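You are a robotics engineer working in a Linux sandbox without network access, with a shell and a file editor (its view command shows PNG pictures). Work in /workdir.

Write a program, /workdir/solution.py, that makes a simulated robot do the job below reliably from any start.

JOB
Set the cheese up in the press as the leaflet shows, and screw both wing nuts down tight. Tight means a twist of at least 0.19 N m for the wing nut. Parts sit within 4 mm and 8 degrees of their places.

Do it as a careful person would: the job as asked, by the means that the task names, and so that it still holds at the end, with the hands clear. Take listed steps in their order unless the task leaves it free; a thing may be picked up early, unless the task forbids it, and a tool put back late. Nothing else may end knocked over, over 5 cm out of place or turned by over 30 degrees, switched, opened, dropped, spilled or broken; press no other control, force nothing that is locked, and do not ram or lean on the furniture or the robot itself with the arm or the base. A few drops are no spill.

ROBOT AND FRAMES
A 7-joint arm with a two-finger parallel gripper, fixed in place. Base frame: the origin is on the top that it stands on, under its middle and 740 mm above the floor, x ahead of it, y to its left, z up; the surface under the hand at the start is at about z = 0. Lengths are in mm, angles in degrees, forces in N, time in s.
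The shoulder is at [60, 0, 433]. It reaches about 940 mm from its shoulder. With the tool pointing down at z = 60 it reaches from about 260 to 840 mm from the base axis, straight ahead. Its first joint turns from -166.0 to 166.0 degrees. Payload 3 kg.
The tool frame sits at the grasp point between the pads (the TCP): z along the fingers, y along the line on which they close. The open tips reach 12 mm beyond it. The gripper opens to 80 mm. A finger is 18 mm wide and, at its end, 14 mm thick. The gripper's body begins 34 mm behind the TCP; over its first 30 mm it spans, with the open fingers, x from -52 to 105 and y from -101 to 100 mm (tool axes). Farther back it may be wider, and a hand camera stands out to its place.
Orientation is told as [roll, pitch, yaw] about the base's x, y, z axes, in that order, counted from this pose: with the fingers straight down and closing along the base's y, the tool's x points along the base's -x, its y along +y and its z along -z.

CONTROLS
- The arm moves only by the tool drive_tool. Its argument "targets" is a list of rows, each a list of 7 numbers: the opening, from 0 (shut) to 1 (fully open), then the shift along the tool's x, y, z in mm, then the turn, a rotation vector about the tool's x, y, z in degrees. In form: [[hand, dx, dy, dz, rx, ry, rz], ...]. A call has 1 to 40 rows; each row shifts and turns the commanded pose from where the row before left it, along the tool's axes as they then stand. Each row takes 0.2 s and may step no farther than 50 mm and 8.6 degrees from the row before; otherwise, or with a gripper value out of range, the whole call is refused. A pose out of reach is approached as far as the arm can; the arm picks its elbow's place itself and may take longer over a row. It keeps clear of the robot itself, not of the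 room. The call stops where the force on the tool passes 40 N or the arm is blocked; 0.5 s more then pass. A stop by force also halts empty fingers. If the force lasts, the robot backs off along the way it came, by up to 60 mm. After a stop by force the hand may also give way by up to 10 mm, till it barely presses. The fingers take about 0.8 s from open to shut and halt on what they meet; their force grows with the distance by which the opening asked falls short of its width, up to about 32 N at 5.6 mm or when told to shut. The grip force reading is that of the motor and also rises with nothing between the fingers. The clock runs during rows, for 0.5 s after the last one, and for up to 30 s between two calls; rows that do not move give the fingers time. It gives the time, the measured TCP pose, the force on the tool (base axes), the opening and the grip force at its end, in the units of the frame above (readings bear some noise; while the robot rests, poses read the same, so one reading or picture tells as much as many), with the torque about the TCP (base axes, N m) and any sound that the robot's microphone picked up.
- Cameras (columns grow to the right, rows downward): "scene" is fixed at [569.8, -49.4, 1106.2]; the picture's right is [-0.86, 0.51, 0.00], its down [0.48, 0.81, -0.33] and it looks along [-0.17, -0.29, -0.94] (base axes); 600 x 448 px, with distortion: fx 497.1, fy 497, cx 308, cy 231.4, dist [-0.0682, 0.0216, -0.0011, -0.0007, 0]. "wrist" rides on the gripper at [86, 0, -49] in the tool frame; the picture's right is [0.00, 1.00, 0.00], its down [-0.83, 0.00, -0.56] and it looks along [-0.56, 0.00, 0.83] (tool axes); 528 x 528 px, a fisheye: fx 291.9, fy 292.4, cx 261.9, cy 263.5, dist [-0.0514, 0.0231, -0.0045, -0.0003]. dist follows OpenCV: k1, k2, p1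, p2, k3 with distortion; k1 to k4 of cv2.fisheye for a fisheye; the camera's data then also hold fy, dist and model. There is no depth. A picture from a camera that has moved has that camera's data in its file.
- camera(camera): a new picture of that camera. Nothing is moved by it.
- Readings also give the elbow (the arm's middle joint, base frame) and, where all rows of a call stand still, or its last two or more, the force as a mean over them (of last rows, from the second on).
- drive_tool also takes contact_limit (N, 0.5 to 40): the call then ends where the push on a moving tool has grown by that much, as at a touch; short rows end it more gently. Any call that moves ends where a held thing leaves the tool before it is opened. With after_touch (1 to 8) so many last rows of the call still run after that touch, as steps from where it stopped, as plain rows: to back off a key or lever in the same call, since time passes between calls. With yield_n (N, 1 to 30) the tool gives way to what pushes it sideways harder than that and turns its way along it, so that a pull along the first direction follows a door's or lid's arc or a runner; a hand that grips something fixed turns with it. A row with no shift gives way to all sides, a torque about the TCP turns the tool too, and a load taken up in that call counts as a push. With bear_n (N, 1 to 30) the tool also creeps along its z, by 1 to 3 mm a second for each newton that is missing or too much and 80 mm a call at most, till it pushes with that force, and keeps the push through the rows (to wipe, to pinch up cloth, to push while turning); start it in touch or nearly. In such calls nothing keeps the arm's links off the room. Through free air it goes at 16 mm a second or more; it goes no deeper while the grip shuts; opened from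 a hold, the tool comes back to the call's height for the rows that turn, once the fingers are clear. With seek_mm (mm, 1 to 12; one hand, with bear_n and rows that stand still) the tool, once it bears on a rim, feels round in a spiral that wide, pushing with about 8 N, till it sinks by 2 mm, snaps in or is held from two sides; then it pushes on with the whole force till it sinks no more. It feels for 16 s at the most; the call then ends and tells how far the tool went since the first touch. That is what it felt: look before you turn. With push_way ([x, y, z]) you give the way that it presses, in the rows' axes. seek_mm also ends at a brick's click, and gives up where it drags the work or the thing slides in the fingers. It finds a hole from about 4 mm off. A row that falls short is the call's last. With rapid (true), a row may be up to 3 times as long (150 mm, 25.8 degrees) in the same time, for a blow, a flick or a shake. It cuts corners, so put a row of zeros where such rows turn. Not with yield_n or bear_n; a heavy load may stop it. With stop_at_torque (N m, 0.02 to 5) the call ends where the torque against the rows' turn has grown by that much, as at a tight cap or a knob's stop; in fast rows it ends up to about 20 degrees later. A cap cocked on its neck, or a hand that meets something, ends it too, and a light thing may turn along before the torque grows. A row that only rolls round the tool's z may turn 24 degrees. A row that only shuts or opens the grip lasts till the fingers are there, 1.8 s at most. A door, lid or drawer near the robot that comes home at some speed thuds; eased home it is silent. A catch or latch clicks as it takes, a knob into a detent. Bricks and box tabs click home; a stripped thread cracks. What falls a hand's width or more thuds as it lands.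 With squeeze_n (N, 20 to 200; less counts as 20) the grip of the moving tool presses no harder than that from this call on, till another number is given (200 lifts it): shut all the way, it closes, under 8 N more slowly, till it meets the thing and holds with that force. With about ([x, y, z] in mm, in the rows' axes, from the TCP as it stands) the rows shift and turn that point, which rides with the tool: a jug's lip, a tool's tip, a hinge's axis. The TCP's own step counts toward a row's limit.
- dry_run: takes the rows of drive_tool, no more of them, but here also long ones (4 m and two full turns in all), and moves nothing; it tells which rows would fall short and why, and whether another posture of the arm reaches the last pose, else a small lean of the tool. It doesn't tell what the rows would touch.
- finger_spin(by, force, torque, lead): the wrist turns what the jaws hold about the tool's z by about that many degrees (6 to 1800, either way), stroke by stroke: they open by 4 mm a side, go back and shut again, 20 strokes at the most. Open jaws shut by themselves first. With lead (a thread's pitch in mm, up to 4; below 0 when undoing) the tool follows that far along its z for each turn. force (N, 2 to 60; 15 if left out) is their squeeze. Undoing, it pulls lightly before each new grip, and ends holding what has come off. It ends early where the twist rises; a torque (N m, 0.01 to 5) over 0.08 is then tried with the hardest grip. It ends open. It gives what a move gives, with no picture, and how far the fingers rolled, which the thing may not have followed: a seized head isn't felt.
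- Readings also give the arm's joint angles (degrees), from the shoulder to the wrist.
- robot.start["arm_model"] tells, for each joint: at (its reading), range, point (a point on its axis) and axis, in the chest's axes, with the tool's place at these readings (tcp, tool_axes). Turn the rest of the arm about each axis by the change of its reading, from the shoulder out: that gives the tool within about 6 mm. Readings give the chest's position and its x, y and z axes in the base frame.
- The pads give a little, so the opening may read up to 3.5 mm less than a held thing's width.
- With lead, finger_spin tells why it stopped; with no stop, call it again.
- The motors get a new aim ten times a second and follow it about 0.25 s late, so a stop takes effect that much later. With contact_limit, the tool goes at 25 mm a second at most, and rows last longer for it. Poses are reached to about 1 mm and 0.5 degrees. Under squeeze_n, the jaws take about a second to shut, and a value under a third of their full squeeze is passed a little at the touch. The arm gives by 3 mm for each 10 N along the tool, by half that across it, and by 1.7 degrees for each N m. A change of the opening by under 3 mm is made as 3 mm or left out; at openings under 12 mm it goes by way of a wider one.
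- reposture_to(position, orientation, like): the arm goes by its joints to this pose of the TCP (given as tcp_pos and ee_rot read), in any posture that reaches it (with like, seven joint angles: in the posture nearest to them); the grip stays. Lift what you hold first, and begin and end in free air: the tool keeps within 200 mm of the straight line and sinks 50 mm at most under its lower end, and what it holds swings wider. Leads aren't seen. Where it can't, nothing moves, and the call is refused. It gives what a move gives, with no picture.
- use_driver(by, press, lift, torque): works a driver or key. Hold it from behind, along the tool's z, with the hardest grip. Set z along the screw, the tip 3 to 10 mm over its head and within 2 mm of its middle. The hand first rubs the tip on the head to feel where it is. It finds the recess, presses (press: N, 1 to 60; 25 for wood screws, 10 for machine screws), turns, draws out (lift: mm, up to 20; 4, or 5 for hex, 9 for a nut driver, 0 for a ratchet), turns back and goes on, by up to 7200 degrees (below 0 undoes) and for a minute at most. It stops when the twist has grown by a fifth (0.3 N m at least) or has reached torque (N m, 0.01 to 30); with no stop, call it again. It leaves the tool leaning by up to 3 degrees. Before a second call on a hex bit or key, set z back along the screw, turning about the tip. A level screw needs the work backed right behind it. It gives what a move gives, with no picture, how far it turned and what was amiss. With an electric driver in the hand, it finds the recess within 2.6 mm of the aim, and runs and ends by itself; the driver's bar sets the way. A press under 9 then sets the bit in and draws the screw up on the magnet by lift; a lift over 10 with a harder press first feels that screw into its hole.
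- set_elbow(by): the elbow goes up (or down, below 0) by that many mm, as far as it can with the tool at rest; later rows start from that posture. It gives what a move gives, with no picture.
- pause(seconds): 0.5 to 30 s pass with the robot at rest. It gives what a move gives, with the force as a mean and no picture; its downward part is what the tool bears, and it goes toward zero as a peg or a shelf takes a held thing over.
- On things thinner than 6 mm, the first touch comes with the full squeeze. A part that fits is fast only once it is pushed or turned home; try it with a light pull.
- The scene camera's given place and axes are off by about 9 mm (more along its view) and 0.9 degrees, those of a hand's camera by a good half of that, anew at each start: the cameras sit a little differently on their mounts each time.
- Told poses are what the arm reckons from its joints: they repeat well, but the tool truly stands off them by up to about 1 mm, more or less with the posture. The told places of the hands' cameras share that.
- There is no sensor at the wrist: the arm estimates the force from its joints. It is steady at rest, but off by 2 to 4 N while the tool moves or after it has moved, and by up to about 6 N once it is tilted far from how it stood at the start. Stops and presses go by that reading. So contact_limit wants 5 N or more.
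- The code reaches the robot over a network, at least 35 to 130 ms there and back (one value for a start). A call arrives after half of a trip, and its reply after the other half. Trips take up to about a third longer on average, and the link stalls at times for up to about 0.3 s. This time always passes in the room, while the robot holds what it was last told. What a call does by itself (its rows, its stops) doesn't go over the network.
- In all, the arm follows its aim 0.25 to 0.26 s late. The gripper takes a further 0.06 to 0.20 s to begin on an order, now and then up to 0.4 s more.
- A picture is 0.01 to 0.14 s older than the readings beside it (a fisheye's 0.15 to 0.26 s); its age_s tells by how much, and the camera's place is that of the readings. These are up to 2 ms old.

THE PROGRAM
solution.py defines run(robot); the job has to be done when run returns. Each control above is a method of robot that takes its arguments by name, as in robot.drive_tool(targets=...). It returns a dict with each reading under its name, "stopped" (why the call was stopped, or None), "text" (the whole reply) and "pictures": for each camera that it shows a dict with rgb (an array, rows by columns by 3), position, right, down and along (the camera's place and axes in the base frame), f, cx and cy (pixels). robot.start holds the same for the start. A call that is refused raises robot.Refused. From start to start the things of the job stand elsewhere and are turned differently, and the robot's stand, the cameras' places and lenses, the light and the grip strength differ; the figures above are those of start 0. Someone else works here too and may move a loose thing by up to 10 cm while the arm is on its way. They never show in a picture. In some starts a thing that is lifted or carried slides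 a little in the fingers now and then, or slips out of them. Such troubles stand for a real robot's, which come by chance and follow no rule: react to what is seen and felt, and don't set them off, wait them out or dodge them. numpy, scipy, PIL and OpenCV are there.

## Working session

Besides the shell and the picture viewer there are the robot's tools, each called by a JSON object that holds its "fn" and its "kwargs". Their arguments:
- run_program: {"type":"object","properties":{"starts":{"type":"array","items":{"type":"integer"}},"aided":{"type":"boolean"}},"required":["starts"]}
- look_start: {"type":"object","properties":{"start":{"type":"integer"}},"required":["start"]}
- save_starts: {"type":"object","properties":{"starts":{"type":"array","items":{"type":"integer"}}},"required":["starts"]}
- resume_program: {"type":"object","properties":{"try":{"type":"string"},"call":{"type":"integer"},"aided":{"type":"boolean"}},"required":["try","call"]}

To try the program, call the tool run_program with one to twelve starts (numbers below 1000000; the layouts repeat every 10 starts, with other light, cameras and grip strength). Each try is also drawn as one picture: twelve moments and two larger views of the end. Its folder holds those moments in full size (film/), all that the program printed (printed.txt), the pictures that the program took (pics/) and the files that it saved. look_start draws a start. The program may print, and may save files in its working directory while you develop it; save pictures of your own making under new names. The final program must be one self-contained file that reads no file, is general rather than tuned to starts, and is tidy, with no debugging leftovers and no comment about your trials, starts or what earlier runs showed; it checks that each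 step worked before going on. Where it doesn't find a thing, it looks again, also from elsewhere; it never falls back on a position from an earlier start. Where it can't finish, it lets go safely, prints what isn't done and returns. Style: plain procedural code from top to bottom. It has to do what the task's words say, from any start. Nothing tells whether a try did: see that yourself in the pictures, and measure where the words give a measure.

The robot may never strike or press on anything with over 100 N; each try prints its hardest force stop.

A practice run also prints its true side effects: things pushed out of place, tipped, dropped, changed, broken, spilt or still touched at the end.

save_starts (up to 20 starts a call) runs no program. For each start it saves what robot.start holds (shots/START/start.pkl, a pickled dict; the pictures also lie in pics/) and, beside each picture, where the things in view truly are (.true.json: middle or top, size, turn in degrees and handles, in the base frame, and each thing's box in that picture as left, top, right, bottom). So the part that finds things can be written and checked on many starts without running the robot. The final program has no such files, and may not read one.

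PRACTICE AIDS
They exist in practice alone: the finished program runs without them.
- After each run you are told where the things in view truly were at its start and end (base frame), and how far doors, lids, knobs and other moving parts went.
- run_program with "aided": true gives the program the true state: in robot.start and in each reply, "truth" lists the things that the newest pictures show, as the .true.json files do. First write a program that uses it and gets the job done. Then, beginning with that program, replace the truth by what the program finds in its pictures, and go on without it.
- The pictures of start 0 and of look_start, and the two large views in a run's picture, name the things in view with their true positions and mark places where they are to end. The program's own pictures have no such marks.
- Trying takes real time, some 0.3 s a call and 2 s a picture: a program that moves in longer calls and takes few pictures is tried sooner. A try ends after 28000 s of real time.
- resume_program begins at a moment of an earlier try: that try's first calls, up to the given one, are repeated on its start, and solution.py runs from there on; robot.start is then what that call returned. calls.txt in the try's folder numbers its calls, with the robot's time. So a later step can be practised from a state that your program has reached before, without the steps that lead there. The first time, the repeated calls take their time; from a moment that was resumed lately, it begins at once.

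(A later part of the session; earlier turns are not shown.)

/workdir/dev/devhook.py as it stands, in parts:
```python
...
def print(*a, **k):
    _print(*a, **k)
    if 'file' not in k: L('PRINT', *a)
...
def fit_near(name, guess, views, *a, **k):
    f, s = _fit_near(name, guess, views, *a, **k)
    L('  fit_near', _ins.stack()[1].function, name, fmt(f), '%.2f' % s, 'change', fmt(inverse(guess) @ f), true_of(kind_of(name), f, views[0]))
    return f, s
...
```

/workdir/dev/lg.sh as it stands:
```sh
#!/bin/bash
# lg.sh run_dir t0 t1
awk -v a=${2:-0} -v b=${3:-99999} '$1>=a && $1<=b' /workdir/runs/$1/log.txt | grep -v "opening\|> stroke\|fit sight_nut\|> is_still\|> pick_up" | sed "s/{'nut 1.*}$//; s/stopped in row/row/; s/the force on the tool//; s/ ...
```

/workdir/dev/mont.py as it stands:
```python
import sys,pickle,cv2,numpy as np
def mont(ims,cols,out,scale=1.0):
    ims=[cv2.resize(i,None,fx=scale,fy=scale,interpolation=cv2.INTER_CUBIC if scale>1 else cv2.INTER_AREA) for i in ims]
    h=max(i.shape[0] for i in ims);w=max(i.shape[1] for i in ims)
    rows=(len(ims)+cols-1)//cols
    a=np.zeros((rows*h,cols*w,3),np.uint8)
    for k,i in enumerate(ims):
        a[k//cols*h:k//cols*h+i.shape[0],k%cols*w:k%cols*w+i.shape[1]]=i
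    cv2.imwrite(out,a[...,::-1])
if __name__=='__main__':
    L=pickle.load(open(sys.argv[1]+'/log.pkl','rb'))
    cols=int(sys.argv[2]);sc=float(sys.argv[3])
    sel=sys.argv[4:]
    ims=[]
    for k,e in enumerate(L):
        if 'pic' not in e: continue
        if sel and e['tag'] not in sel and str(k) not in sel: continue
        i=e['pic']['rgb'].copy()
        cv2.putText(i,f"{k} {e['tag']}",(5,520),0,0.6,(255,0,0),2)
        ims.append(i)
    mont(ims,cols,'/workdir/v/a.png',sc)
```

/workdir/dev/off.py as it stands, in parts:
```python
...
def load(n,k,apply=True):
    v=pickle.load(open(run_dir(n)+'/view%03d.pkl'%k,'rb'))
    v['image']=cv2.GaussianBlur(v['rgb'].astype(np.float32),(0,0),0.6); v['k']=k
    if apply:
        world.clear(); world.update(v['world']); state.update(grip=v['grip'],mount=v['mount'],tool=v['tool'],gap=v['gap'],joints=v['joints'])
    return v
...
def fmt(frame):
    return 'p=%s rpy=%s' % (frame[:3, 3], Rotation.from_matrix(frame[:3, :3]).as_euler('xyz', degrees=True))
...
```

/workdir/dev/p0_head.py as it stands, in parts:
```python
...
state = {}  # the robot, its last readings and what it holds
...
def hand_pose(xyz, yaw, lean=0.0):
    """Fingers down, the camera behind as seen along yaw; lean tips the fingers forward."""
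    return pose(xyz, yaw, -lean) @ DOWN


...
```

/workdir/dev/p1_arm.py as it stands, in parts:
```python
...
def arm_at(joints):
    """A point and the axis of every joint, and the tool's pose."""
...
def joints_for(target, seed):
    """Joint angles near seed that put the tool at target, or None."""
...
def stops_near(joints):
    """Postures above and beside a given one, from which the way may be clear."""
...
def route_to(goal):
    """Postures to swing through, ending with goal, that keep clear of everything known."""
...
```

```bash
cd /workdir/dev; ./lg.sh 022_start41 170 470 190 | grep -v "check_press\|look_round"
```

```text
 170.4 travelled: p=[640.2, -483.7, 137.8] rot=[-0.1, 0.0, 89.9] F=[-0.9, 1.1, -0.3] gap=53.2 q=[-40, 60, 1, 68, 0, 52, -130] 
 171.6 look 19 is_still_there p=[ 640.4 -484.5 138.1] rpy=[ 0. 0. 90.] gap 53.2
 171.6 find follower 140 p=[ 639.8 -484. 0. ] rpy=[0. 0. 0.] 0.88 0.12 0.13 0.21 0.08 TRUE [640.0, -484.0, 30.0] foot 0.0 yaw 157.0 tilt 0
 176.9 drive feel_to 10 : p=[639.8, -484.1, 47.5] rot=[0.0, 0.0, 90.0] F=[0.0, -0.3, -0.8] gap=60.2 q=[-40, 72, 1, 59, -1, 48, -129] 
 179.2 look 20 grip p=[ 639.8 -484.2 47.5] rpy=[ 0. 0.1 90. ] gap 37.2
 179.2 fit_near sits_in_hand follower p=[ 639.5 -483.8 1. ] rpy=[ 0. -1.1 90. ] 0.77 change p=[0.2 0.3 1. ] rpy=[-0. -1.1 0. ] TRUE [639.0, -484.0, 30.0] foot 0.0 yaw 157.0 tilt 0
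 183.2 > aim follower 
 187.0 SOUND heard: thud
 187.0 SWING FAILED to [ -34.3 16.8 -1.1 136.5 -0.8 25.7 -145.8]: p=[549.9, -367.8, 186.3] rot=[0.2, 0.9, 104.1] F=[-2.0, 0.8, 0.7] gap=0.0 q=[-37, 31, 0, 114, -1, 34, -140] the held thing l
 187.0 PRINT Mishap: the arm was stopped on its way (the held thing left the tool; the commanded pose is now the measured one).
 187.0 > back_off 
 192.4 drive back_off 7 {'contact_limit': 20}: p=[549.8, -367.6, 246.5] rot=[0.1, 0.9, 104.1] F=[-1.7, 0.7, -1.0] gap=16.0 q=[-37, 25, 0, 114, -1, 41, -140] 
 192.4 > search_for follower 
 197.4 travelled: p=[550.2, -367.8, 209.6] rot=[-0.1, 0.1, -37.0] F=[0.0, -0.8, -0.4] gap=16.0 q=[-36, 29, -1, 113, 1, 38, 0] 
 201.5 travelled: p=[550.3, -368.0, 209.7] rot=[-0.1, 0.1, 48.0] F=[-2.7, -0.2, -1.1] gap=16.0 q=[-37, 29, 0, 114, 0, 38, -84] 
 205.6 travelled: p=[549.9, -368.1, 209.6] rot=[0.2, -0.2, 133.1] F=[-0.2, -1.5, -0.3] gap=16.0 q=[-38, 29, 1, 113, -1, 38, -170] 
 206.7 find_fallen follower 180 p=[ 557.1 -362.4 1. ] rpy=[-0.2 -0. 0. ] 0.75 0.75 0.47 0.75 0.75 0.75 0.75 0.75 0.35 0.11 0.17 0.12 0.75 0.42 0.59 0.18 0.12 0.15 TRUE [556.0, -361.0, 30.0] 
 206.7 > grip follower 
 212.4 travelled: p=[556.9, -362.3, 137.8] rot=[-0.1, 0.0, 135.1] F=[-1.8, 1.2, 0.4] gap=16.0 q=[-36, 38, 0, 111, 0, 31, -171] 
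 213.6 look 24 is_still_there p=[ 556.9 -362.2 137.9] rpy=[ -0.1 0. 135. ] gap 16.0
 213.6 find follower 140 p=[ 556.3 -361.5 0. ] rpy=[0. 0. 0.] 0.92 0.08 0.09 0.08 0.11 TRUE [556.0, -361.0, 30.0] foot 0.0 yaw 155.0 tilt 0
 219.2 drive feel_to 11 : p=[555.5, -361.4, 47.4] rot=[-0.1, 0.0, 135.0] F=[-1.9, 2.0, -0.8] gap=60.5 q=[-37, 50, 1, 106, -1, 24, -170] 
 221.6 look 25 grip p=[ 555.5 -361.4 47.5] rpy=[ -0.1 0. 135. ] gap 37.5
 221.6 fit_near sits_in_hand follower p=[ 555.8 -362.2 0.7] rpy=[ -0. -0.4 135. ] 0.71 change p=[-0.1 0.8 0.7] rpy=[-0. -0.4 0. ] TRUE [556.0, -362.0, 30.0] foot 0.0 yaw 155.0 tilt 0
 225.5 > aim follower 
 228.1 travelled: p=[353.2, -414.7, 201.3] rot=[0.0, 0.3, 91.8] F=[-1.8, 1.0, -0.7] gap=37.5 q=[-54, 17, 0, 136, 0, 27, -146] 
 230.1 look 26 aim p=[ 353.9 -414.6 185. ] rpy=[-0.2 0.8 91.9] gap 37.5
 230.1 fit_near sits_in_hand follower p=[ 353.7 -416. 138.7] rpy=[-0.1 0. 91.9] 0.69 change p=[0. 0. 0.5] rpy=[-0. -0.4 0. ] TRUE [354.0, -416.0, 168.0] foot 137.0 yaw 112.0 tilt 1
 235.9 > lead_in follower 
 239.5 drive feel_to 15 : p=[353.6, -415.1, 135.6] rot=[-0.2, 0.7, 91.9] F=[-1.3, -1.0, 1.4] gap=37.5 q=[-54, 27, 0, 134, 0, 18, -146] row 15: touch
 242.4 > check_seat follower 
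 243.5 look 27 check_seat p=[ 355.1 -414.3 236.2] rpy=[-0.2 0.7 91.9] gap 53.5
 243.5 fit_near check_seat follower p=[ 353.6 -416.2 88.2] rpy=[ 0.2 0.2 91.9] 0.77 change p=[-0.8 -0.1 0.2] rpy=[0.2 0.2 0. ] TRUE [354.0, -416.0, 118.0] foot 88.0 yaw 112.0 tilt 0
 243.5 > grip bar 
 250.4 travelled: p=[126.6, -264.1, 109.1] rot=[0.1, 0.2, 143.7] F=[-2.2, 1.3, -0.8] gap=53.5 q=[-67, 19, -15, 172, -26, -11, -200] 
 251.6 look 28 is_still_there p=[ 126.5 -264.1 109.2] rpy=[ 0. 0.2 143.7] gap 53.5
 251.6 find bar 140 p=[ 94.8 -242.2 0. ] rpy=[ 0. 0. 143.8] 0.81 0.5 0.55 0.46 0.47 TRUE [95.0, -241.0, 12.0] foot 0.0 yaw 144.0 tilt 0
 257.0 drive feel_to 11 : p=[125.5, -264.3, 18.5] rot=[-0.1, 0.0, 143.7] F=[-1.7, -1.1, -0.5] gap=64.5 q=[-59, 46, -20, 160, -32, -28, -188] 
 259.9 look 29 grip p=[ 125.4 -264.4 18.5] rpy=[ 0. -0.3 143.7] gap 42.0
 259.9 fit_near sits_in_hand bar p=[ 95. -242.8 1.1] rpy=[ 0. 0. 143.5] 0.87 change p=[-0.5 0.3 1.1] rpy=[ 0. 0. -0.2] TRUE [95.0, -242.0, 12.0] foot 0.0 yaw 144.0 tilt 0
 263.9 > aim bar 
 267.1 SOUND heard: thud
 267.1 SWING FAILED to [ -45.3 -19.4 -38.5 170.7 -27.2 27.6 -201.5]: p=[129.2, -306.9, 231.4] rot=[2.3, -1.0, 143.4] F=[-1.8, 1.5, -0.5] gap=0.0 q=[-46, -17, -38, 171, -31, 25, -198] the hel
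 267.1 PRINT Mishap: the arm was stopped on its way (the held thing left the tool; the commanded pose is now the measured one).
 267.1 > back_off 
 272.3 drive back_off 7 {'contact_limit': 20}: p=[129.8, -306.5, 290.7] rot=[2.3, -1.1, 143.5] F=[-1.9, 0.1, 0.1] gap=16.0 q=[-47, -32, -36, 169, -32, 42, -197] 
 272.3 > search_for bar 
 279.5 travelled: p=[101.6, -312.2, 209.9] rot=[-0.1, 0.1, -82.4] F=[-0.4, 0.0, -1.7] gap=16.0 q=[-78, -9, -5, 171, -3, 18, 2] 
 283.6 travelled: p=[101.9, -312.3, 209.7] rot=[0.1, 0.0, 2.7] F=[-0.6, 2.0, -1.2] gap=16.0 q=[-79, -9, -4, 171, -2, 18, -84] 
 287.6 travelled: p=[101.5, -312.2, 209.6] rot=[-0.2, 0.0, 87.8] F=[-3.5, 0.6, -2.5] gap=16.0 q=[-80, -9, -3, 171, -1, 18, -170] 
 288.8 find_fallen bar 180 p=[ 95.7 -295.7 1. ] rpy=[ -0.8 0.1 143.1] 0.98 0.98 0.45 0.6 0.57 0.6 0.98 0.98 0.62 0.57 0.5 0.5 0.62 0.61 0.64 0.62 0.62 0.6 TRUE [95.0, -295.0, 12.0] foot 0.0 
 288.8 > grip bar 
 299.8 travelled: p=[126.3, -319.1, 109.2] rot=[0.2, 0.1, 143.4] F=[-2.2, 1.6, -0.7] gap=16.0 q=[-80, 19, -5, 164, -25, -4, -202] 
 300.9 look 33 is_still_there p=[ 126.2 -318.9 109.2] rpy=[ 0.2 0.1 143.2] gap 16.0
 300.9 find bar 140 p=[ 95. -295.4 0. ] rpy=[ 0. 0. 143.] 0.77 0.47 TRUE [95.0, -295.0, 12.0] foot 0.0 yaw 143.0 tilt 0
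 306.3 drive feel_to 11 : p=[126.0, -318.6, 19.2] rot=[0.2, 0.0, 142.9] F=[-2.3, 1.7, 0.6] gap=65.2 q=[-68, 43, -16, 153, -37, -18, -187] 
 309.4 look 34 grip p=[ 125.8 -318.5 19. ] rpy=[ 0.2 -0.1 142.8] gap 41.8
 309.4 fit_near sits_in_hand bar p=[ 94.9 -295.8 1.3] rpy=[ 0. -0. 142.7] 0.85 change p=[-0.2 0.3 1.2] rpy=[ 0. 0.1 -0.2] TRUE [95.0, -295.0, 12.0] foot 0.0 yaw 143.0 tilt 0
 313.5 > aim bar 
 324.0 travelled: p=[357.4, -420.7, 272.8] rot=[0.5, -0.1, -42.9] F=[-1.3, 0.7, -4.3] gap=41.5 q=[-54, 8, -1, 134, 1, 38, -13] 
 325.9 look 35 aim p=[ 357.7 -420.8 257.7] rpy=[ -0. -0.2 -42.8] gap 41.5
 325.9 fit_near sits_in_hand bar p=[ 386.5 -446.7 231.4] rpy=[ -0.2 1. -43.7] 0.56 change p=[ 0.3 0.1 -8.7] rpy=[-0. 1.1 -0.8] TRUE [386.0, -447.0, 239.0] foot 227.0 yaw -43.0 tilt 0
 325.9 fit aim press near p=[ 353.3 -415.5 0. ] rpy=[ 0. 0. -43.1] 0.95 change p=[-0.2 0.3 0. ] rpy=[ 0. 0. -0.] TRUE [353.0, -415.0, 110.0] foot 0.0 yaw 137.0 tilt 0
 332.2 > lead_in bar 
 334.6 drive feel_to 13 : p=[324.6, -390.8, 245.4] rot=[0.1, -1.0, -42.6] F=[0.5, 0.1, -3.4] gap=41.5 q=[-54, 6, -2, 144, 1, 30, -14] row 9: touch
 334.6 PRINT Mishap: the bar missed its rod.
 334.6 > back_off 
 337.0 drive back_off 2 {'contact_limit': 20}: p=[324.5, -391.1, 260.7] rot=[0.0, -1.1, -42.5] F=[2.0, -3.1, -5.0] gap=41.5 q=[-54, 4, -2, 144, 1, 32, -14] 
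 337.0 > set_aside 
 341.5 > set_down 262.6398310821835 
 360.3 drive feel_to 88 : p=[412.6, -267.9, 30.6] rot=[0.5, -1.5, -42.3] F=[-0.8, 0.5, 0.7] gap=41.5 q=[-39, 41, 0, 140, -5, -2, 8] row 5: touch
 361.4 drive feel_to 6 : p=[413.2, -268.3, 30.6] rot=[0.4, -1.2, -42.4] F=[-0.1, -0.1, 0.0] gap=41.5 q=[-39, 40, 0, 139, -5, -1, 9] row 3: touch
 364.5 > grip bar 
 365.4 travelled: p=[415.7, -268.3, 109.5] rot=[-0.1, 0.1, -43.2] F=[-2.0, 0.0, 0.1] gap=57.5 q=[-37, 26, 0, 144, 0, 10, 6] 
 366.6 look 36 is_still_there p=[ 414.9 -268. 109.2] rpy=[ 0. 0. -43.3] gap 57.5
 366.6 find bar 140 p=[ 442. -295.3 0. ] rpy=[ 0. 0. 137.2] 0.68 0.47 0.48 TRUE [442.0, -294.0, 12.0] foot 0.0 yaw -42.0 tilt 0
 371.7 drive feel_to 10 : p=[414.2, -269.5, 19.0] rot=[0.0, -0.1, -42.8] F=[-0.7, 2.4, -0.6] gap=64.5 q=[-37, 43, 0, 138, 0, 0, 6] 
 374.6 look 37 grip p=[ 414.2 -269.4 19.1] rpy=[ 0. 0. -42.7] gap 41.8
 374.6 fit_near sits_in_hand bar p=[ 442. -295. 1.4] rpy=[ -0. -0.2 -42.6] 0.85 change p=[-0.1 0.1 1.4] rpy=[-0. -0.3 0. ] TRUE [441.0, -294.0, 12.0] foot 0.0 yaw -42.0 tilt 0
 378.8 > aim bar 
 382.4 travelled: p=[359.4, -420.0, 272.4] rot=[-0.1, 0.0, -43.1] F=[-3.4, 0.9, -3.2] gap=41.8 q=[-54, 8, 0, 134, 0, 38, -11] 
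 385.1 look 38 aim p=[ 357.8 -421.2 257.7] rpy=[ -0.1 0.2 -43.1] gap 41.8
 385.1 fit_near sits_in_hand bar p=[ 385. -447. 240.2] rpy=[ -0.1 -0.1 -43.2] 0.82 change p=[-0.2 -0.3 0.4] rpy=[-0. -0.2 -0.1] TRUE [385.0, -446.0, 251.0] foot 239.0 yaw -43.0 tilt 0
 385.1 fit aim press near p=[ 353.1 -415.2 0. ] rpy=[ 0. 0. -43.1] 0.90 change p=[-0.6 0.3 0. ] rpy=[ 0. 0. -0.] TRUE [353.0, -415.0, 110.0] foot 0.0 yaw 137.0 tilt 0
 391.4 > lead_in bar 
 394.6 drive feel_to 13 : p=[325.3, -389.1, 230.0] rot=[0.1, 0.5, -43.1] F=[-2.0, 0.3, -3.8] gap=41.8 q=[-55, 8, -1, 143, 0, 29, -13] 
 399.9 drive feel_to 23 : p=[326.1, -389.3, 167.0] rot=[0.0, 0.1, -43.1] F=[-1.1, -0.2, -0.2] gap=41.8 q=[-54, 18, -1, 142, 1, 20, -13] row 23: touch
 402.8 > check_seat bar 
 403.9 look 39 check_seat p=[ 326.5 -389.2 277. ] rpy=[ 0. 0.1 -43.1] gap 57.8
 403.9 fit_near check_seat bar p=[ 353.4 -415.3 149.9] rpy=[ -0.4 0.2 -43.2] 0.90 change p=[-0.1 0.7 1.9] rpy=[-0.4 0.2 -0. ] TRUE [353.0, -414.0, 160.0] foot 148.0 yaw -43.0 tilt 0
 403.9 > grip spring 1 
 416.1 travelled: p=[235.7, -121.4, 126.4] rot=[0.2, -0.2, 179.8] F=[-3.1, -0.4, 1.2] gap=57.8 q=[-32, 18, 7, 157, 154, -6, 1] 
 417.2 look 40 is_still_there p=[ 235.9 -121.4 126.1] rpy=[ 0.1 -0.1 179.9] gap 57.8
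 417.2 find spring 1 140 p=[ 234.4 -121.9 10. ] rpy=[0. 0. 0.] 0.97 0.17 TRUE [235.0, -121.0, 28.0] foot 10.0 yaw 149.0 tilt 0
 422.3 drive feel_to 10 : p=[234.2, -122.3, 35.5] rot=[0.1, 0.3, -179.7] F=[-1.9, 2.0, 1.1] gap=46.8 q=[-10, 38, -10, 152, 148, 11, 14] 
 423.6 > set_aside 
 429.5 PRINT Mishap: the spring slipped out of the fingers.
 429.5 > back_off 
 434.7 drive back_off 7 {'contact_limit': 20}: p=[348.7, -167.7, 155.9] rot=[0.1, 0.3, -179.7] F=[-0.6, 0.6, -1.2] gap=16.0 q=[-58, 27, 37, 139, 139, -25, 14] 
 434.7 > search_for spring 1 
 443.0 travelled: p=[349.0, -167.5, 210.3] rot=[0.1, -0.2, -29.9] F=[-2.8, 1.3, -0.5] gap=16.0 q=[-30, -6, 0, 168, 0, 18, 0] 
 447.1 travelled: p=[349.4, -167.5, 210.0] rot=[-0.1, 0.0, 54.8] F=[-1.2, 0.9, -0.5] gap=16.0 q=[-25, -6, -5, 168, -2, 18, -84] 
 451.3 travelled: p=[349.3, -167.6, 209.9] rot=[-0.3, 0.0, 140.0] F=[-0.9, 0.8, 0.5] gap=16.0 q=[-26, -6, -4, 168, -1, 18, -170] 
 452.4 find board 140 p=[ 285.7 -116.3 0. ] rpy=[ 0. 0. 148.4] 0.78 0.47 0.37 0.38 0.37 TRUE [285.0, -116.0, 10.0] foot 0.0 yaw 149.0 tilt 0
 452.4 find_fallen spring 1 180 p=[ 321.8 -153.5 23.9] rpy=[ 91.4 0. 117.2] 0.69 0.69 0.54 0.93 0.45 0.92 0.43 0.4 0.43 0.69 0.48 0.41 0.44 0.62 0.58 0.51 TRUE [338.0, -145.0, 21.0] foot 5.0
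 452.4 > grip spring 1 
 467.4 travelled: p=[338.2, -145.2, 118.2] rot=[0.1, 0.0, 30.0] F=[-0.9, 1.8, -2.5] gap=16.0 q=[-28, 16, 1, 167, 5, -3, -61] 
 468.5 look 44 is_still_there p=[ 338.1 -145.3 118.1] rpy=[ 0.1 0. 30.1] gap 16.0
 468.5 fit_near is_still_there spring 1 p=[ 321.5 -154. 23.9] rpy=[ 91.4 0. 117.2] 0.60 change p=[-0.3 -0. -0.5] rpy=[-0. 0. -0.] TRUE [338.0, -145.0, 21.0] foot 5.0 yaw 117.0 tilt 90
```

```bash
cd /workdir/dev; ./lg.sh 022_start41 468 680 200 | grep -v "check_press\|look_round"
```

```text
 468.5 look 44 is_still_there p=[ 338.1 -145.3 118.1] rpy=[ 0.1 0. 30.1] gap 16.0
 468.5 fit_near is_still_there spring 1 p=[ 321.5 -154. 23.9] rpy=[ 91.4 0. 117.2] 0.60 change p=[-0.3 -0. -0.5] rpy=[-0. 0. -0.] TRUE [338.0, -145.0, 21.0] foot 5.0 yaw 117.0 tilt 90
 474.0 drive feel_to 10 : p=[337.8, -146.3, 28.9] rot=[0.1, 0.0, 29.6] F=[-1.5, 1.2, -0.6] gap=41.0 q=[-29, 39, 2, 158, 3, -17, -60] 
 475.3 > set_aside 
 479.1 > set_down 39.01135720897797 
 482.1 drive feel_to 14 : p=[380.4, -169.9, 27.4] rot=[3.8, 58.6, 31.7] F=[-2.8, -0.4, 0.8] gap=22.5 q=[26, 59, -33, 122, 0, 57, -35] row 11: touch
 483.2 drive feel_to 5 : p=[380.9, -170.1, 27.4] rot=[4.0, 58.8, 31.8] F=[-0.1, 0.3, -0.5] gap=22.5 q=[26, 60, -33, 122, 0, 57, -35] row 3: touch
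 486.3 > grip spring 1 
 491.9 travelled: p=[384.5, -167.4, 116.3] rot=[0.0, 0.0, -32.7] F=[-2.9, -0.8, -0.4] gap=38.5 q=[-27, 19, 0, 159, 2, 2, 4] 
 493.0 look 45 is_still_there p=[ 384.3 -167.4 116.3] rpy=[ 0. 0. -32.7] gap 38.5
 493.0 find spring 1 140 p=[ 383.9 -168. 0. ] rpy=[0. 0. 0.] 0.99 TRUE [383.0, -167.0, 18.0] foot 0.0 yaw 79.0 tilt 180
 498.0 drive feel_to 10 : p=[383.8, -168.6, 26.3] rot=[0.0, 0.0, -32.7] F=[-1.0, -0.8, 0.7] gap=46.5 q=[-28, 39, 0, 151, 1, -10, 4] 
 500.5 look 46 grip p=[ 383.8 -168.7 26.6] rpy=[ 0. 0. -33.2] gap 22.8
 500.5 fit_near sits_in_hand spring 1 p=[ 383. -168. 1.4] rpy=[ 0.1 -0.3 -33.2] 0.75 change p=[-0.7 -0.6 1.4] rpy=[-0. -0.3 0. ] TRUE [382.0, -167.0, 18.0] foot 0.0 yaw 78.0 tilt 180
 504.2 > aim spring 1 
 508.5 travelled: p=[491.1, -499.5, 274.2] rot=[-0.2, 0.3, -13.5] F=[-1.0, -0.9, -0.5] gap=22.8 q=[-48, 29, -2, 101, 0, 50, -36] 
 510.5 look 47 aim p=[ 490.5 -498.6 258.2] rpy=[ -0.1 0.4 -12.5] gap 22.8
 510.5 fit_near sits_in_hand spring 1 p=[ 489.2 -498.9 232.8] rpy=[ 0. 0.2 -12.5] 0.72 change p=[ 0. -0.6 -0.1] rpy=[-0. 0.1 -0. ] TRUE [489.0, -498.0, 249.0] foot 231.0 yaw 98.0 tilt 180
 510.5 fit aim press near p=[ 353.3 -415.1 0. ] rpy=[ 0. 0. -43.1] 0.88 change p=[-0.6 0.6 0. ] rpy=[ 0. 0. -0.] TRUE [353.0, -415.0, 110.0] foot 0.0 yaw 137.0 tilt 0
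 516.5 > lead_in spring 1 
 519.9 drive feel_to 14 : p=[427.8, -482.3, 236.9] rot=[0.0, 0.4, -13.1] F=[-2.4, 1.0, 1.5] gap=22.5 q=[-50, 25, -2, 115, 1, 41, -40] 
 523.4 drive feel_to 14 : p=[427.6, -483.7, 198.4] rot=[0.0, 0.4, -13.1] F=[-1.7, 2.5, 0.7] gap=22.5 q=[-50, 30, -2, 114, 2, 36, -41] 
 526.0 > check_seat spring 1 
 527.1 look 48 check_seat p=[ 427. -483.8 297.9] rpy=[ -0. 0.4 -13.1] gap 38.5
 527.1 fit_near check_seat spring 1 p=[ 428.2 -485. 170.2] rpy=[ 0. 0. -13.1] 0.86 change p=[ 1.5 -0.5 -1.8] rpy=[0. 0. 0.] TRUE [426.0, -484.0, 190.0] foot 172.0 yaw 97.0 tilt 180
 527.1 > grip spring 2 
 533.5 travelled: p=[304.0, -162.6, 126.4] rot=[0.1, 0.0, 44.6] F=[-1.6, 1.3, -1.1] gap=38.5 q=[-34, 13, -2, 171, -6, -4, -74] 
 534.6 look 49 is_still_there p=[ 303.9 -162.7 126.5] rpy=[ 0.1 0. 44.6] gap 38.5
 534.6 find spring 2 140 p=[ 304.8 -162.2 10. ] rpy=[0. 0. 0.] 0.93 0.17 TRUE [304.0, -162.0, 28.0] foot 10.0 yaw 149.0 tilt 0
 539.7 drive feel_to 10 : p=[305.2, -162.5, 36.3] rot=[-0.3, -0.2, 45.1] F=[-1.3, -0.2, 2.1] gap=46.5 q=[-33, 38, -1, 162, -3, -20, -76] 
 542.2 look 50 grip p=[ 305.2 -162.5 36.4] rpy=[-0.3 -0.2 45.1] gap 22.8
 542.2 fit_near sits_in_hand spring 2 p=[ 304.8 -163.2 11.3] rpy=[-0. -0.1 45.1] 0.76 change p=[-0.7 -0.7 1.3] rpy=[-0. -0.1 0. ] TRUE [305.0, -163.0, 28.0] foot 10.0 yaw 150.0 tilt 0
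 545.7 > aim spring 2 
 548.6 swing off [-51.8 0.3 -0.1 144.8 -0.3 34.6 -38.5] [-44.1 0.3 -7.8 144.8 -0.4 34.6 -38.3]
 548.6 travelled: p=[343.9, -362.8, 274.1] rot=[-0.4, 0.0, -13.3] F=[-0.8, -0.2, 0.0] gap=22.5 q=[-44, 0, -8, 145, 0, 35, -38] 
 550.5 look 51 aim p=[ 344.6 -362.1 259.1] rpy=[ 0. -0.2 -12.7] gap 22.5
 550.5 fit_near sits_in_hand spring 2 p=[ 344.5 -362.2 233.9] rpy=[ 0.3 -0.5 -12.7] 0.77 change p=[ 0.7 0. -0.1] rpy=[-0. -0.4 0. ] TRUE [344.0, -362.0, 250.0] foot 232.0 yaw 94.0 tilt 0
 550.5 fit aim press near p=[ 353. -415.3 0. ] rpy=[ 0. 0. -43.1] 0.85 change p=[-0.6 0.3 0. ] rpy=[ 0. 0. -0.] TRUE [353.0, -415.0, 110.0] foot 0.0 yaw 137.0 tilt 0
 556.7 > lead_in spring 2 
 559.9 drive feel_to 13 : p=[280.2, -347.1, 237.1] rot=[-0.2, 0.1, -13.4] F=[-1.8, 0.9, -1.0] gap=22.5 q=[-46, -1, -11, 154, -1, 27, -43] 
 563.4 drive feel_to 14 : p=[279.6, -347.3, 198.5] rot=[-0.2, 0.5, -13.0] F=[-1.7, 0.4, 1.7] gap=22.5 q=[-53, 6, -5, 154, 0, 20, -44] 
 566.2 > check_seat spring 2 
 567.4 look 52 check_seat p=[ 280.1 -347.7 298.4] rpy=[ -0.2 0.5 -13. ] gap 38.5
 567.4 fit_near check_seat spring 2 p=[ 280.1 -348. 171.5] rpy=[ 0. 0. -13.] 0.96 change p=[ 0.1 0.3 -0.5] rpy=[ 0. 0. -0.] TRUE [279.0, -347.0, 190.0] foot 172.0 yaw 93.0 tilt 0
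 567.4 > grip nut 1 
 577.8 travelled: p=[264.9, -62.4, 116.6] rot=[0.3, 0.0, 148.0] F=[-1.9, -0.2, 1.1] gap=38.5 q=[-11, 20, 4, 156, 156, -4, 49] 
 578.9 look 53 is_still_there p=[265. -62.3 116.4] rpy=[ 0.1 -0. 148.2] gap 38.5
 578.9 find nut 1 140 p=[263.6 -62.9 10. ] rpy=[ 0. 0. 148.5] 0.85 0.41 TRUE [264.0, -63.0, 24.0] foot 10.0 yaw 149.0 tilt 0
 584.6 drive feel_to 11 : p=[262.8, -62.7, 26.4] rot=[0.2, -0.1, 148.7] F=[-2.2, -0.4, 0.2] gap=43.5 q=[8, 40, -9, 151, 149, 12, 62] 
 585.8 > set_aside 
 587.3 PRINT Mishap: the nut slipped out of the fingers.
 587.3 > back_off 
 592.5 drive back_off 7 {'contact_limit': 20}: p=[262.6, -62.6, 104.4] rot=[0.3, -0.1, 148.7] F=[-1.6, 0.6, 1.1] gap=16.0 q=[-1, 22, -1, 158, 142, 0, 68] 
 592.5 > search_for nut 1 
 600.9 travelled: p=[361.1, -93.0, 209.6] rot=[-0.2, -0.1, -17.0] F=[1.1, -1.1, -0.3] gap=16.0 q=[-15, -9, -3, 171, -2, 17, 2] 
 605.0 travelled: p=[361.3, -92.9, 209.8] rot=[0.0, -0.2, 67.8] F=[-2.5, -0.6, 0.0] gap=16.0 q=[-16, -9, -1, 171, 0, 18, -85] 
 609.0 travelled: p=[361.3, -92.8, 209.8] rot=[-0.2, -0.2, 153.1] F=[-0.3, -0.6, -0.5] gap=16.0 q=[-14, -9, -4, 171, -1, 18, -170] 
 610.1 find board 140 p=[ 285.7 -116.5 0. ] rpy=[ 0. 0. 148.9] 0.7 0.34 0.37 0.32 TRUE [285.0, -116.0, 10.0] foot 0.0 yaw 149.0 tilt 0
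 610.1 find_fallen nut 1 180 p=[264.6 -63.8 10.9] rpy=[ -0.1 0.1 148.3] 0.92 0.92 0.91 0.91 0.91 0.91 0.92 0.39 0.38 0.91 0.59 TRUE [264.0, -63.0, 24.0] foot 10.0 yaw 149.0 tilt 0
 610.1 > grip nut 1 
 641.7 travelled: p=[264.7, -64.4, 115.8] rot=[0.1, 0.0, 148.2] F=[-1.7, 0.2, 1.7] gap=16.0 q=[-12, 20, 4, 156, 155, -4, 48] 
 642.8 look 57 is_still_there p=[264.7 -64.1 115.8] rpy=[ 0. 0. 148.5] gap 16.0
 642.8 find nut 1 140 p=[263.3 -63.4 10. ] rpy=[ 0. 0. 148.5] 0.9 TRUE [264.0, -63.0, 24.0] foot 10.0 yaw 149.0 tilt 0
 648.5 drive feel_to 11 : p=[263.5, -63.0, 26.1] rot=[0.0, 0.0, 148.4] F=[-2.3, 0.1, 1.0] gap=43.0 q=[8, 40, -10, 151, 149, 12, 63] 
 649.7 > set_aside 
 654.3 > set_down 38.0 
 657.1 drive feel_to 13 : p=[263.2, -243.5, 18.8] rot=[0.0, 0.0, 148.4] F=[-1.0, 0.9, 3.4] gap=20.2 q=[-20, 43, -12, 141, 113, 9, 69] row 11: touch
 658.2 drive feel_to 5 : p=[263.2, -243.5, 18.8] rot=[0.0, 0.0, 148.5] F=[-1.2, -0.2, -0.3] gap=20.2 q=[-20, 43, -12, 141, 113, 9, 69] row 2: touch
 661.5 > grip nut 1 
 677.0 swing off [-116.7 -77.7 64.6 159.9 62.1 86.8 113. ] [-119.9 -84.2 65.7 159.4 65.3 92.9 110.5]
```

```bash
cd /workdir/dev; ./lg.sh 022_start41 660 760 220 | grep -v "check_press\|look_round"; awk '$2>=655 && $2<=700' ../runs/022_start41/calls.txt; awk '$2>=608 && $2<=642' ../runs/022_start41/calls.txt
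```

```text
 661.5 > grip nut 1 
 677.0 swing off [-116.7 -77.7 64.6 159.9 62.1 86.8 113. ] [-119.9 -84.2 65.7 159.4 65.3 92.9 110.5]
 684.2 travelled: p=[263.7, -244.1, 106.3] rot=[0.1, 0.0, -31.1] F=[-0.5, -0.3, 0.6] gap=36.2 q=[-50, 20, 0, 166, -2, -5, -17] 
 685.3 look 58 is_still_there p=[ 263.6 -244.2 106.5] rpy=[ 0.1 0. -31.3] gap 36.2
 685.3 find nut 1 140 p=[ 264.9 -245.5 0. ] rpy=[ 0. 0. 148.1] 0.84 TRUE [264.0, -244.0, 14.0] foot 0.0 yaw 149.0 tilt 0
 691.0 drive feel_to 11 : p=[264.9, -246.2, 14.9] rot=[-0.2, -0.1, -32.2] F=[-1.2, 0.3, 0.2] gap=43.2 q=[-49, 42, -1, 156, -2, -18, -16] 
 693.1 look 59 grip p=[ 265.1 -246. 14.9] rpy=[ -0.2 0. -32.2] gap 20.5
 693.1 fit_near sits_in_hand nut 1 p=[ 263.9 -245.6 1.4] rpy=[ -0. -0.6 -32.5] 0.53 change p=[-0.8 -0.7 1.4] rpy=[-0. -0.6 -0.6] TRUE [263.0, -245.0, 14.0] foot 0.0 yaw 148.0 tilt 0
 693.1 fit_near sits_in_hand nut 1 p=[ 263.6 -245.4 1.6] rpy=[ 0. -0. -32.5] 0.52 change p=[-1.1 -0.7 1.6] rpy=[ 0. -0. -0.7] TRUE [263.0, -245.0, 14.0] foot 0.0 yaw 148.0 tilt 0
 697.4 > aim nut 1 
 705.4 travelled: p=[400.6, -423.5, 264.7] rot=[-0.2, -0.1, 112.3] F=[-1.0, -1.9, -0.4] gap=20.2 q=[-52, 13, 0, 128, 0, 38, -164] 
 707.4 look 60 aim p=[ 400.9 -422.1 249.1] rpy=[ -0.3 0. 112.7] gap 20.2
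 707.4 fit_near sits_in_hand nut 1 p=[ 401.4 -424.8 233.1] rpy=[ -0.1 0.5 113.7] 0.76 change p=[-1.2 0.9 -2.7] rpy=[0. 0.5 1.3] TRUE [401.0, -423.0, 245.0] foot 231.0 yaw -67.0 tilt 0
 707.4 fit_near sits_in_hand nut 1 p=[ 401.4 -424.6 233. ] rpy=[ -0.1 0. 113.9] 0.77 change p=[-0.9 0.8 -2.8] rpy=[0. 0. 1.5] TRUE [401.0, -423.0, 245.0] foot 231.0 yaw -67.0 tilt 0
 707.4 fit aim press near p=[ 352.5 -415.4 0. ] rpy=[ 0. 0. -43.1] 0.65 change p=[-0.8 -0.2 0. ] rpy=[ 0. 0. -0.] TRUE [353.0, -415.0, 110.0] foot 0.0 yaw 137.0 tilt 0
 714.2 > start_thread nut 1 
 716.6 drive feel_to 18 : p=[425.3, -481.5, 236.1] rot=[-0.5, 0.2, 110.9] F=[-4.0, -0.8, 1.0] gap=20.2 q=[-53, 25, 0, 116, 1, 39, -164] row 9: touch
 718.4 drive feel_to 12 : p=[425.4, -481.5, 236.1] rot=[-0.2, 0.0, 110.9] F=[-3.8, -0.2, 1.5] gap=20.2 q=[-53, 25, 0, 115, 0, 40, -164] row 6: touch
 722.4 drive roll 17 {'bear_n': 5}: p=[424.8, -483.7, 234.8] rot=[0.3, 0.0, -129.6] F=[-3.6, -3.9, 4.3] gap=20.2 q=[-14, 32, -41, 114, 30, 44, 57] 
 724.0 drive start_thread 8 {'contact_limit': 7}: p=[425.0, -483.4, 234.8] rot=[0.3, -0.1, -129.7] F=[-2.1, -2.1, -1.4] gap=20.2 q=[-14, 32, -41, 114, 30, 44, 57] row 4: touch
 727.3 > grip nut 2 
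 732.6 travelled: p=[341.9, -108.5, 116.3] rot=[0.0, -0.2, -30.9] F=[-1.1, 0.5, 0.2] gap=64.2 q=[-21, 16, 1, 169, 2, -6, 8] 
 733.7 look 61 is_still_there p=[ 342.1 -108.8 116.3] rpy=[ 0.1 0. -31.1] gap 64.2
 733.7 find nut 2 140 p=[ 342.6 -109.8 10. ] rpy=[ 0. 0. 149.] 0.88 TRUE [342.0, -109.0, 24.0] foot 10.0 yaw 149.0 tilt 0
 739.0 drive feel_to 10 : p=[343.3, -111.0, 25.7] rot=[-0.2, 0.1, -30.7] F=[-1.3, -0.1, -0.6] gap=43.2 q=[-22, 40, 1, 160, 2, -19, 8] 
 741.3 look 62 grip p=[ 343.3 -111. 25.9] rpy=[ -0.2 0.1 -30.7] gap 20.5
 741.3 fit_near sits_in_hand nut 2 p=[ 341.1 -110.1 11.4] rpy=[ -0. 0.1 -31.1] 0.72 change p=[-1.2 -1.1 1.4] rpy=[-0. 0.1 -0.2] TRUE [341.0, -110.0, 24.0] foot 10.0 yaw 149.0 tilt 0
 741.3 fit_near sits_in_hand nut 2 p=[ 341.2 -110.2 11.3] rpy=[ -0. -0. -31.1] 0.71 change p=[-1.1 -1.1 1.3] rpy=[-0. -0. -0.2] TRUE [341.0, -110.0, 24.0] foot 10.0 yaw 149.0 tilt 0
 745.6 > aim nut 2 
 751.4 travelled: p=[258.9, -284.0, 265.4] rot=[-0.1, 0.2, 107.6] F=[-1.0, 0.7, -1.1] gap=20.2 q=[-53, -16, -3, 166, -2, 31, -162] 
 753.3 look 63 aim p=[ 259.9 -283.2 250.5] rpy=[ -0.4 -0.1 108. ] gap 20.2
 753.3 fit_near sits_in_hand nut 2 p=[ 260.4 -285.4 232.6] rpy=[ -0.2 -2.3 109. ] 0.70 change p=[-0.1 0.6 -3.3] rpy=[ 0.1 -2.1 1.5] TRUE [261.0, -285.0, 245.0] foot 231.0 yaw -72.0 tilt 0
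 753.3 fit_near sits_in_hand nut 2 p=[ 260.5 -286. 232.7] rpy=[ -0.2 -0.2 107.4] 0.66 change p=[-0.7 0.7 -3.2] rpy=[-0. -0. -0.1] TRUE [261.0, -285.0, 245.0] foot 231.0 yaw -72.0 tilt 0
 753.3 fit aim press near p=[ 352. -415.4 0. ] rpy=[ 0. 0. -43.1] 0.62 change p=[-1.3 -0.5 0. ] rpy=[ 0. 0. -0.] TRUE [352.0, -414.0, 110.0] foot 0.0 yaw 137.0 tilt 0
410 657.1 s drive_tool
411 658.2 s drive_tool
412 659.3 s drive_tool
413 661.5 s drive_tool
414 663.7 s reposture_to
415 665.1 s reposture_to
416 666.5 s reposture_to
417 668.0 s reposture_to
418 669.4 s reposture_to
419 671.0 s reposture_to
420 672.5 s reposture_to
421 673.9 s reposture_to
422 675.4 s reposture_to
423 677.0 s reposture_to
424 678.4 s reposture_to
425 679.9 s reposture_to
426 681.3 s reposture_to
427 682.7 s reposture_to
428 684.2 s reposture_to
429 685.3 s pause
430 685.4 s camera
431 687.1 s drive_tool
432 688.2 s drive_tool
433 691.0 s drive_tool
434 692.0 s drive_tool
435 693.1 s pause
436 693.2 s camera
437 696.0 s drive_tool
438 697.4 s drive_tool
439 699.1 s reposture_to
392 609.0 s reposture_to
393 610.1 s pause
394 610.2 s camera
395 632.2 s reposture_to
396 633.8 s reposture_to
397 635.4 s reposture_to
398 637.0 s reposture_to
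399 638.5 s reposture_to
400 640.1 s reposture_to
401 641.7 s reposture_to
```

```bash
cd /workdir/dev; awk '$1>=584 && $1<=593' ../runs/022_start41/log.txt | cut -c1-250; cat t17.py; cat t18.py
```

```text
 584.6    drive feel_to 11 {'contact_limit': 7.0}: p=[262.8, -62.7, 26.4] rot=[0.2, -0.1, 148.7] F=[-2.2, -0.4, 0.2] T=[0.05, -0.13, -0.01] gap=43.5 q=[8, 40, -9, 151, 149, 12, 62] 
 585.8    opening 0: p=[262.7, -62.7, 26.2] rot=[0.2, -0.1, 148.7] F=[-2.6, -0.3, 1.0] T=[0.05, -0.23, 0.01] gap=20.5 q=[8, 40, -9, 151, 149, 12, 62] 
 585.8 > set_aside {'nut 1': 240.0, 'nut 2': 240.0}
 587.3 PRINT Mishap: the nut slipped out of the fingers.
 587.3 > back_off {'nut 1': 240.0, 'nut 2': 240.0}
 589.5    opening 16: p=[262.6, -62.6, 44.3] rot=[0.2, -0.1, 148.7] F=[-2.0, 1.1, -0.6] T=[-0.12, -0.25, -0.14] gap=16.0 q=[7, 36, -9, 153, 148, 9, 63] 
 592.5    drive back_off 7 {'contact_limit': 20}: p=[262.6, -62.6, 104.4] rot=[0.3, -0.1, 148.7] F=[-1.6, 0.6, 1.1] T=[-0.01, -0.13, -0.05] gap=16.0 q=[-1, 22, -1, 158, 142, 0, 68] 
 592.5 > search_for nut 1 {'nut 1': 240.0, 'nut 2': 240.0}
from off import *
def sim_grip(name):
    kind=kind_of(name); was=world[name]
    easy=easy_grasp(name,was)
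    try: hand,q,width=easy or awkward_grasp(name,was)
    except Trouble: return None
    tier=0 if easy and tilt_of(was)<7 else 'easy' if easy else 'awk%.0f'%tilt_of(hand@DOWN)
    try: route=route_to(q); nr=len(route)
    except Trouble: nr='NOROUTE'
    q=joints_for(hand,q); state.update(tool=hand,joints=q,gap=width)
    offset=inverse(hand)@world.pop(name)
    if kind=='spring' and offset[2,2]>0: offset=offset@pose(2*middle_of(kind),roll=180)
    state.update(grip=(name,spun(kind,offset,heading(offset[1])-90)))
    return tier,int(abs(q[4])>90),nr
def sim_aside():
    name,offset=state['grip']; t0=state['tool']; way=way_aside()
    q=state['joints']
    for a,b in zip(way,way[1:]):
        for h in poses_between(a,b,20): q=joints_for(h,q)
    f=way[-1]@offset
    if tilt_of(f)<(33 if 'spr' in name else 48): world[name]=pose((*f[:2,3],0),heading(f[:3,0]))
    else:
        g=pose((*f[:2,3],0),heading(f[:3,2])+90,roll=121 if tilt_of(f)>110 and 'nut' in name else 90); world[name]=raised(g,-bottom_of(kind_of(name),g))
    state['grip']=None
    up=raised(way[-1],80); q2=joints_for(up,q); state.update(tool=up,joints=q2 if q2 is not None else q)
    return 'lift %.0f d %.0f turn %.0f resid %.0f r %.0f%s'%(way[0][2,3]-t0[2,3],np.linalg.norm((way[-1]-t0)[:2,3]),np.linalg.norm(turn_between(t0,way[-1])),tilt_of(f),from_shoulder(f[:3,3])[0],' NOUP' if q2 is None else '')
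def prep(i):
    V,T=survey(i); setup(i); world.clear(); world.update(T); world['stand']=pose()
    ch=[]
    for v in V:
        for o in v['truth']:
            if 'farm' in o['name'] and not any(np.hypot(*(np.array(o['centre'][:2])-c))<10 for c in ch): ch.append(np.array(o['centre'][:2]))
    for k,c in enumerate(ch): world['cheese %d'%(k+1)]=pose((*c,0))
    state['table']=cv2.convexHull(np.float32([f[:2,3] for f in world.values()]))
if __name__=='__main__':
  for i in range(10,20):
    prep(i); print('layout',i)
    for _,name,_ in STEPS[:8]:
        t=time.time(); out=[]; r0=from_shoulder(world[name][:3,3])[0]
        for _ in range(3):
            g=sim_grip(name); out.append(g)
            if not g or g[0]==0: break
            try: out.append(sim_aside())
            except Trouble as e: out.append(e); break
        if len(out)>1 or not out[0]: print('   ',name,'r %.0f'%r0,*out,'%.1fs'%(time.time()-t))
        state['grip']=None; world[name]=place_of(name,world['press'],SEATS[kind_of(name)][0])
        q=posture_for(hand_pose(world[name][:3,3]*(1,1,0)+(0,0,300),from_shoulder(world[name][:3,3])[1])); state.update(joints=q,tool=arm_at(q)[2])
from t17 import *
rng=np.random.default_rng(int(sys.argv[1]))
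for trial in range(int(sys.argv[2])):
    i=10+trial%10; prep(i)
    name,tilt=[('spring 1',90),('nut 1',90),('nut 1',121),('spring 2',90),('mould',18),('bar',11),('follower',30),('pan',15)][rng.integers(8)]
    kind=kind_of(name); home=world[name][:3,3]
    for _,n,_ in STEPS[:8]:
        if n==name: break
        world[n]=place_of(n,world['press'],SEATS[kind_of(n)][0])
    del world[name]
    goal=place_of(name,world['press'])[:3,3]
    while True:
        p=home+(goal-home)*rng.uniform(0,1)+rng.normal(0,50,3)*(1,1,0); p[2]=0
        f=pose(p,rng.uniform(0,360))@(pose(pitch=tilt) if kind=='bar' else pose(roll=tilt)); f=raised(f,ground_at(p)-bottom_of(kind,f))
        if room_at(carry(raised(f,1),hull_points(kind))).min()>0.5 and on_table(p,40): break
    world[name]=f
    q=posture_for(hand_pose(polar(450,from_shoulder(p)[1],300),from_shoulder(p)[1])); state.update(joints=q,tool=arm_at(q)[2])
    t=time.time(); out=[]
    for _ in range(4):
        g=sim_grip(name); out.append(g and (g[0],int(g[1]),g[2]))
        if not g or g[0]==0: break
        try: out.append(sim_aside())
        except Trouble as e: out.append(e); break
    print(i,name,tilt,'r %.0f'%from_shoulder(p)[0],'in press',carry(inverse(world['press']),f[:3,3]).round(),*out,'%.1fs'%(time.time()-t))
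```

```bash
cd /workdir/dev; cat > t19.py <<'E'
from off import *
v=load('/workdir/runs/022_start41',58); state.update({k:x for k,x in v['state'].items()})
h=hand_pose((263.2,-243.5,108.8),148.5)
q=joints_for(h,np.array([-20,30,-12,141,113,9,69.])); state.update(joints=q,tool=h,gap=36,grip=None)
print(q)
goal=np.array([-50, 20, 0, 166, -2, -5, -17.])
for s in stops_near(q): print('start stop',s, None if s is None else arm_at(s)[2][:3,3])
for s in stops_near(goal): print('goal stop',s)
print(route_to(goal))
E
python3 t19.py
```

```text
[ -7.94  23.65 -24.38 156.83  81.62   9.63  99.52]
start stop [ 32.36  21.19 -64.81 162.95  68.92  20.52 113.  ] [ 263.2  -243.5   158.78]
start stop [ 60.8   94.   -88.04 163.4   93.02  93.27 108.91] [ 263.2  -243.5   218.79]
start stop [-116.58  -77.51   64.54  159.93   62.01   86.6   113.  ] [ 263.19 -243.5   345.  ]
start stop [-120.44  -78.58   52.37  152.02   51.32   96.07  113.  ] [ 263.2  -243.49  430.  ]
goal stop [-51.59   6.32   1.99 169.42  -0.43   5.27 -18.18]
goal stop [-48.43 -10.    -1.04 171.31   0.01  19.69 -18.45]
goal stop [-48.45 -36.15  -1.06 166.1   -0.57  51.04 -17.93]
goal stop [-48.3  -43.34  -1.03 157.36  -0.57  66.97 -17.81]
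[array([ 32.36,  21.19, -64.81, 162.95,  68.92,  20.52, 113.  ]), array([-116.58,  -77.51,   64.54,  159.93,   62.01,   86.6 ,  113.  ]), array([-50.,  20.,   0., 166.,  -2.,  -5., -17.])]
```

```bash
cd /workdir/dev; cat t12.py; cat > t20.py <<'E'
from off import *
v=load('/workdir/runs/022_start41',35); state.update({k:x for k,x in v['state'].items()})
name,off=state['grip']; g=v['tool']@off
print([ (o['centre'],o['foot_top_z'],o['yaw'],o['tilt']) for o in v['truth'] if 'bar' in o['name']])
for _ in range(3):
    g,s=fit_near(name,g,[v],(4,1,4,0,6,1),v['tool']); print(fmt(g),s)
E
python3 t20.py
```

```text
from off import *
def true_pose(v,kind,near):
    c=[o for o in v['truth'] or [] if NAMES.get(o['name'])==kind]
    return min(c,key=lambda o:np.hypot(*(np.array(o['centre'][:2])-near[:2,3]))) if c else None
if __name__=='__main__':
  rows=[]
  for d in sorted(glob.glob('/workdir/runs/%s_*'%sys.argv[1])):
    for k in range(nviews(d)):
        v=load(d,k)
        if v['tag'] not in ('aim','grip') or not state['grip'] or (len(sys.argv)>2 and kind_of(state['grip'][0]) not in sys.argv[2:]): continue
        n,o=state['grip']; g=v['tool']@o; t=time.time(); kind=kind_of(n)
        ok=sits_in_hand(v); f=v['tool']@state['grip'][1]
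        s=fit(n,f,[v],(0,0,0.01,0,0,0),(1.5,))[1]
        sn=fit(n,f,[v],(0,0,0.01,0,0,0),(1.5,),near=(-100,0,24))[1] if n=='bar' else 0
        T=true_pose(v,kind,f); c=carry(f,middle_of(kind))
        rows.append((kind,v['tag'],' '.join(map(str,[d[-2:],k,n,v['tag'],ok,'%.2f %.2f'%(s,sn),'chg',((c-carry(g,middle_of(kind)))@g[:3,:3]).round(1),turn_between(g,f).round(1),'err',((c-T['centre'])@g[:3,:3]).round(1) if T else None,'tilt %.1f'%tilt_of(f),T and T['tilt']]))))
  for r in sorted(rows): print(r[2])
[([386.0, -447.0, 239.0], [227.0, 252.0], -43.0, 0)]
p=[ 386.47 -446.7   231.36] rpy=[ -0.2    1.03 -43.72] 0.555984555984556
p=[ 385.97 -447.74  228.97] rpy=[ -0.19  -0.28 -43.16] 0.8646616541353384
p=[ 385.98 -447.74  228.97] rpy=[ -0.19  -0.28 -43.16] 0.8646616541353384
```

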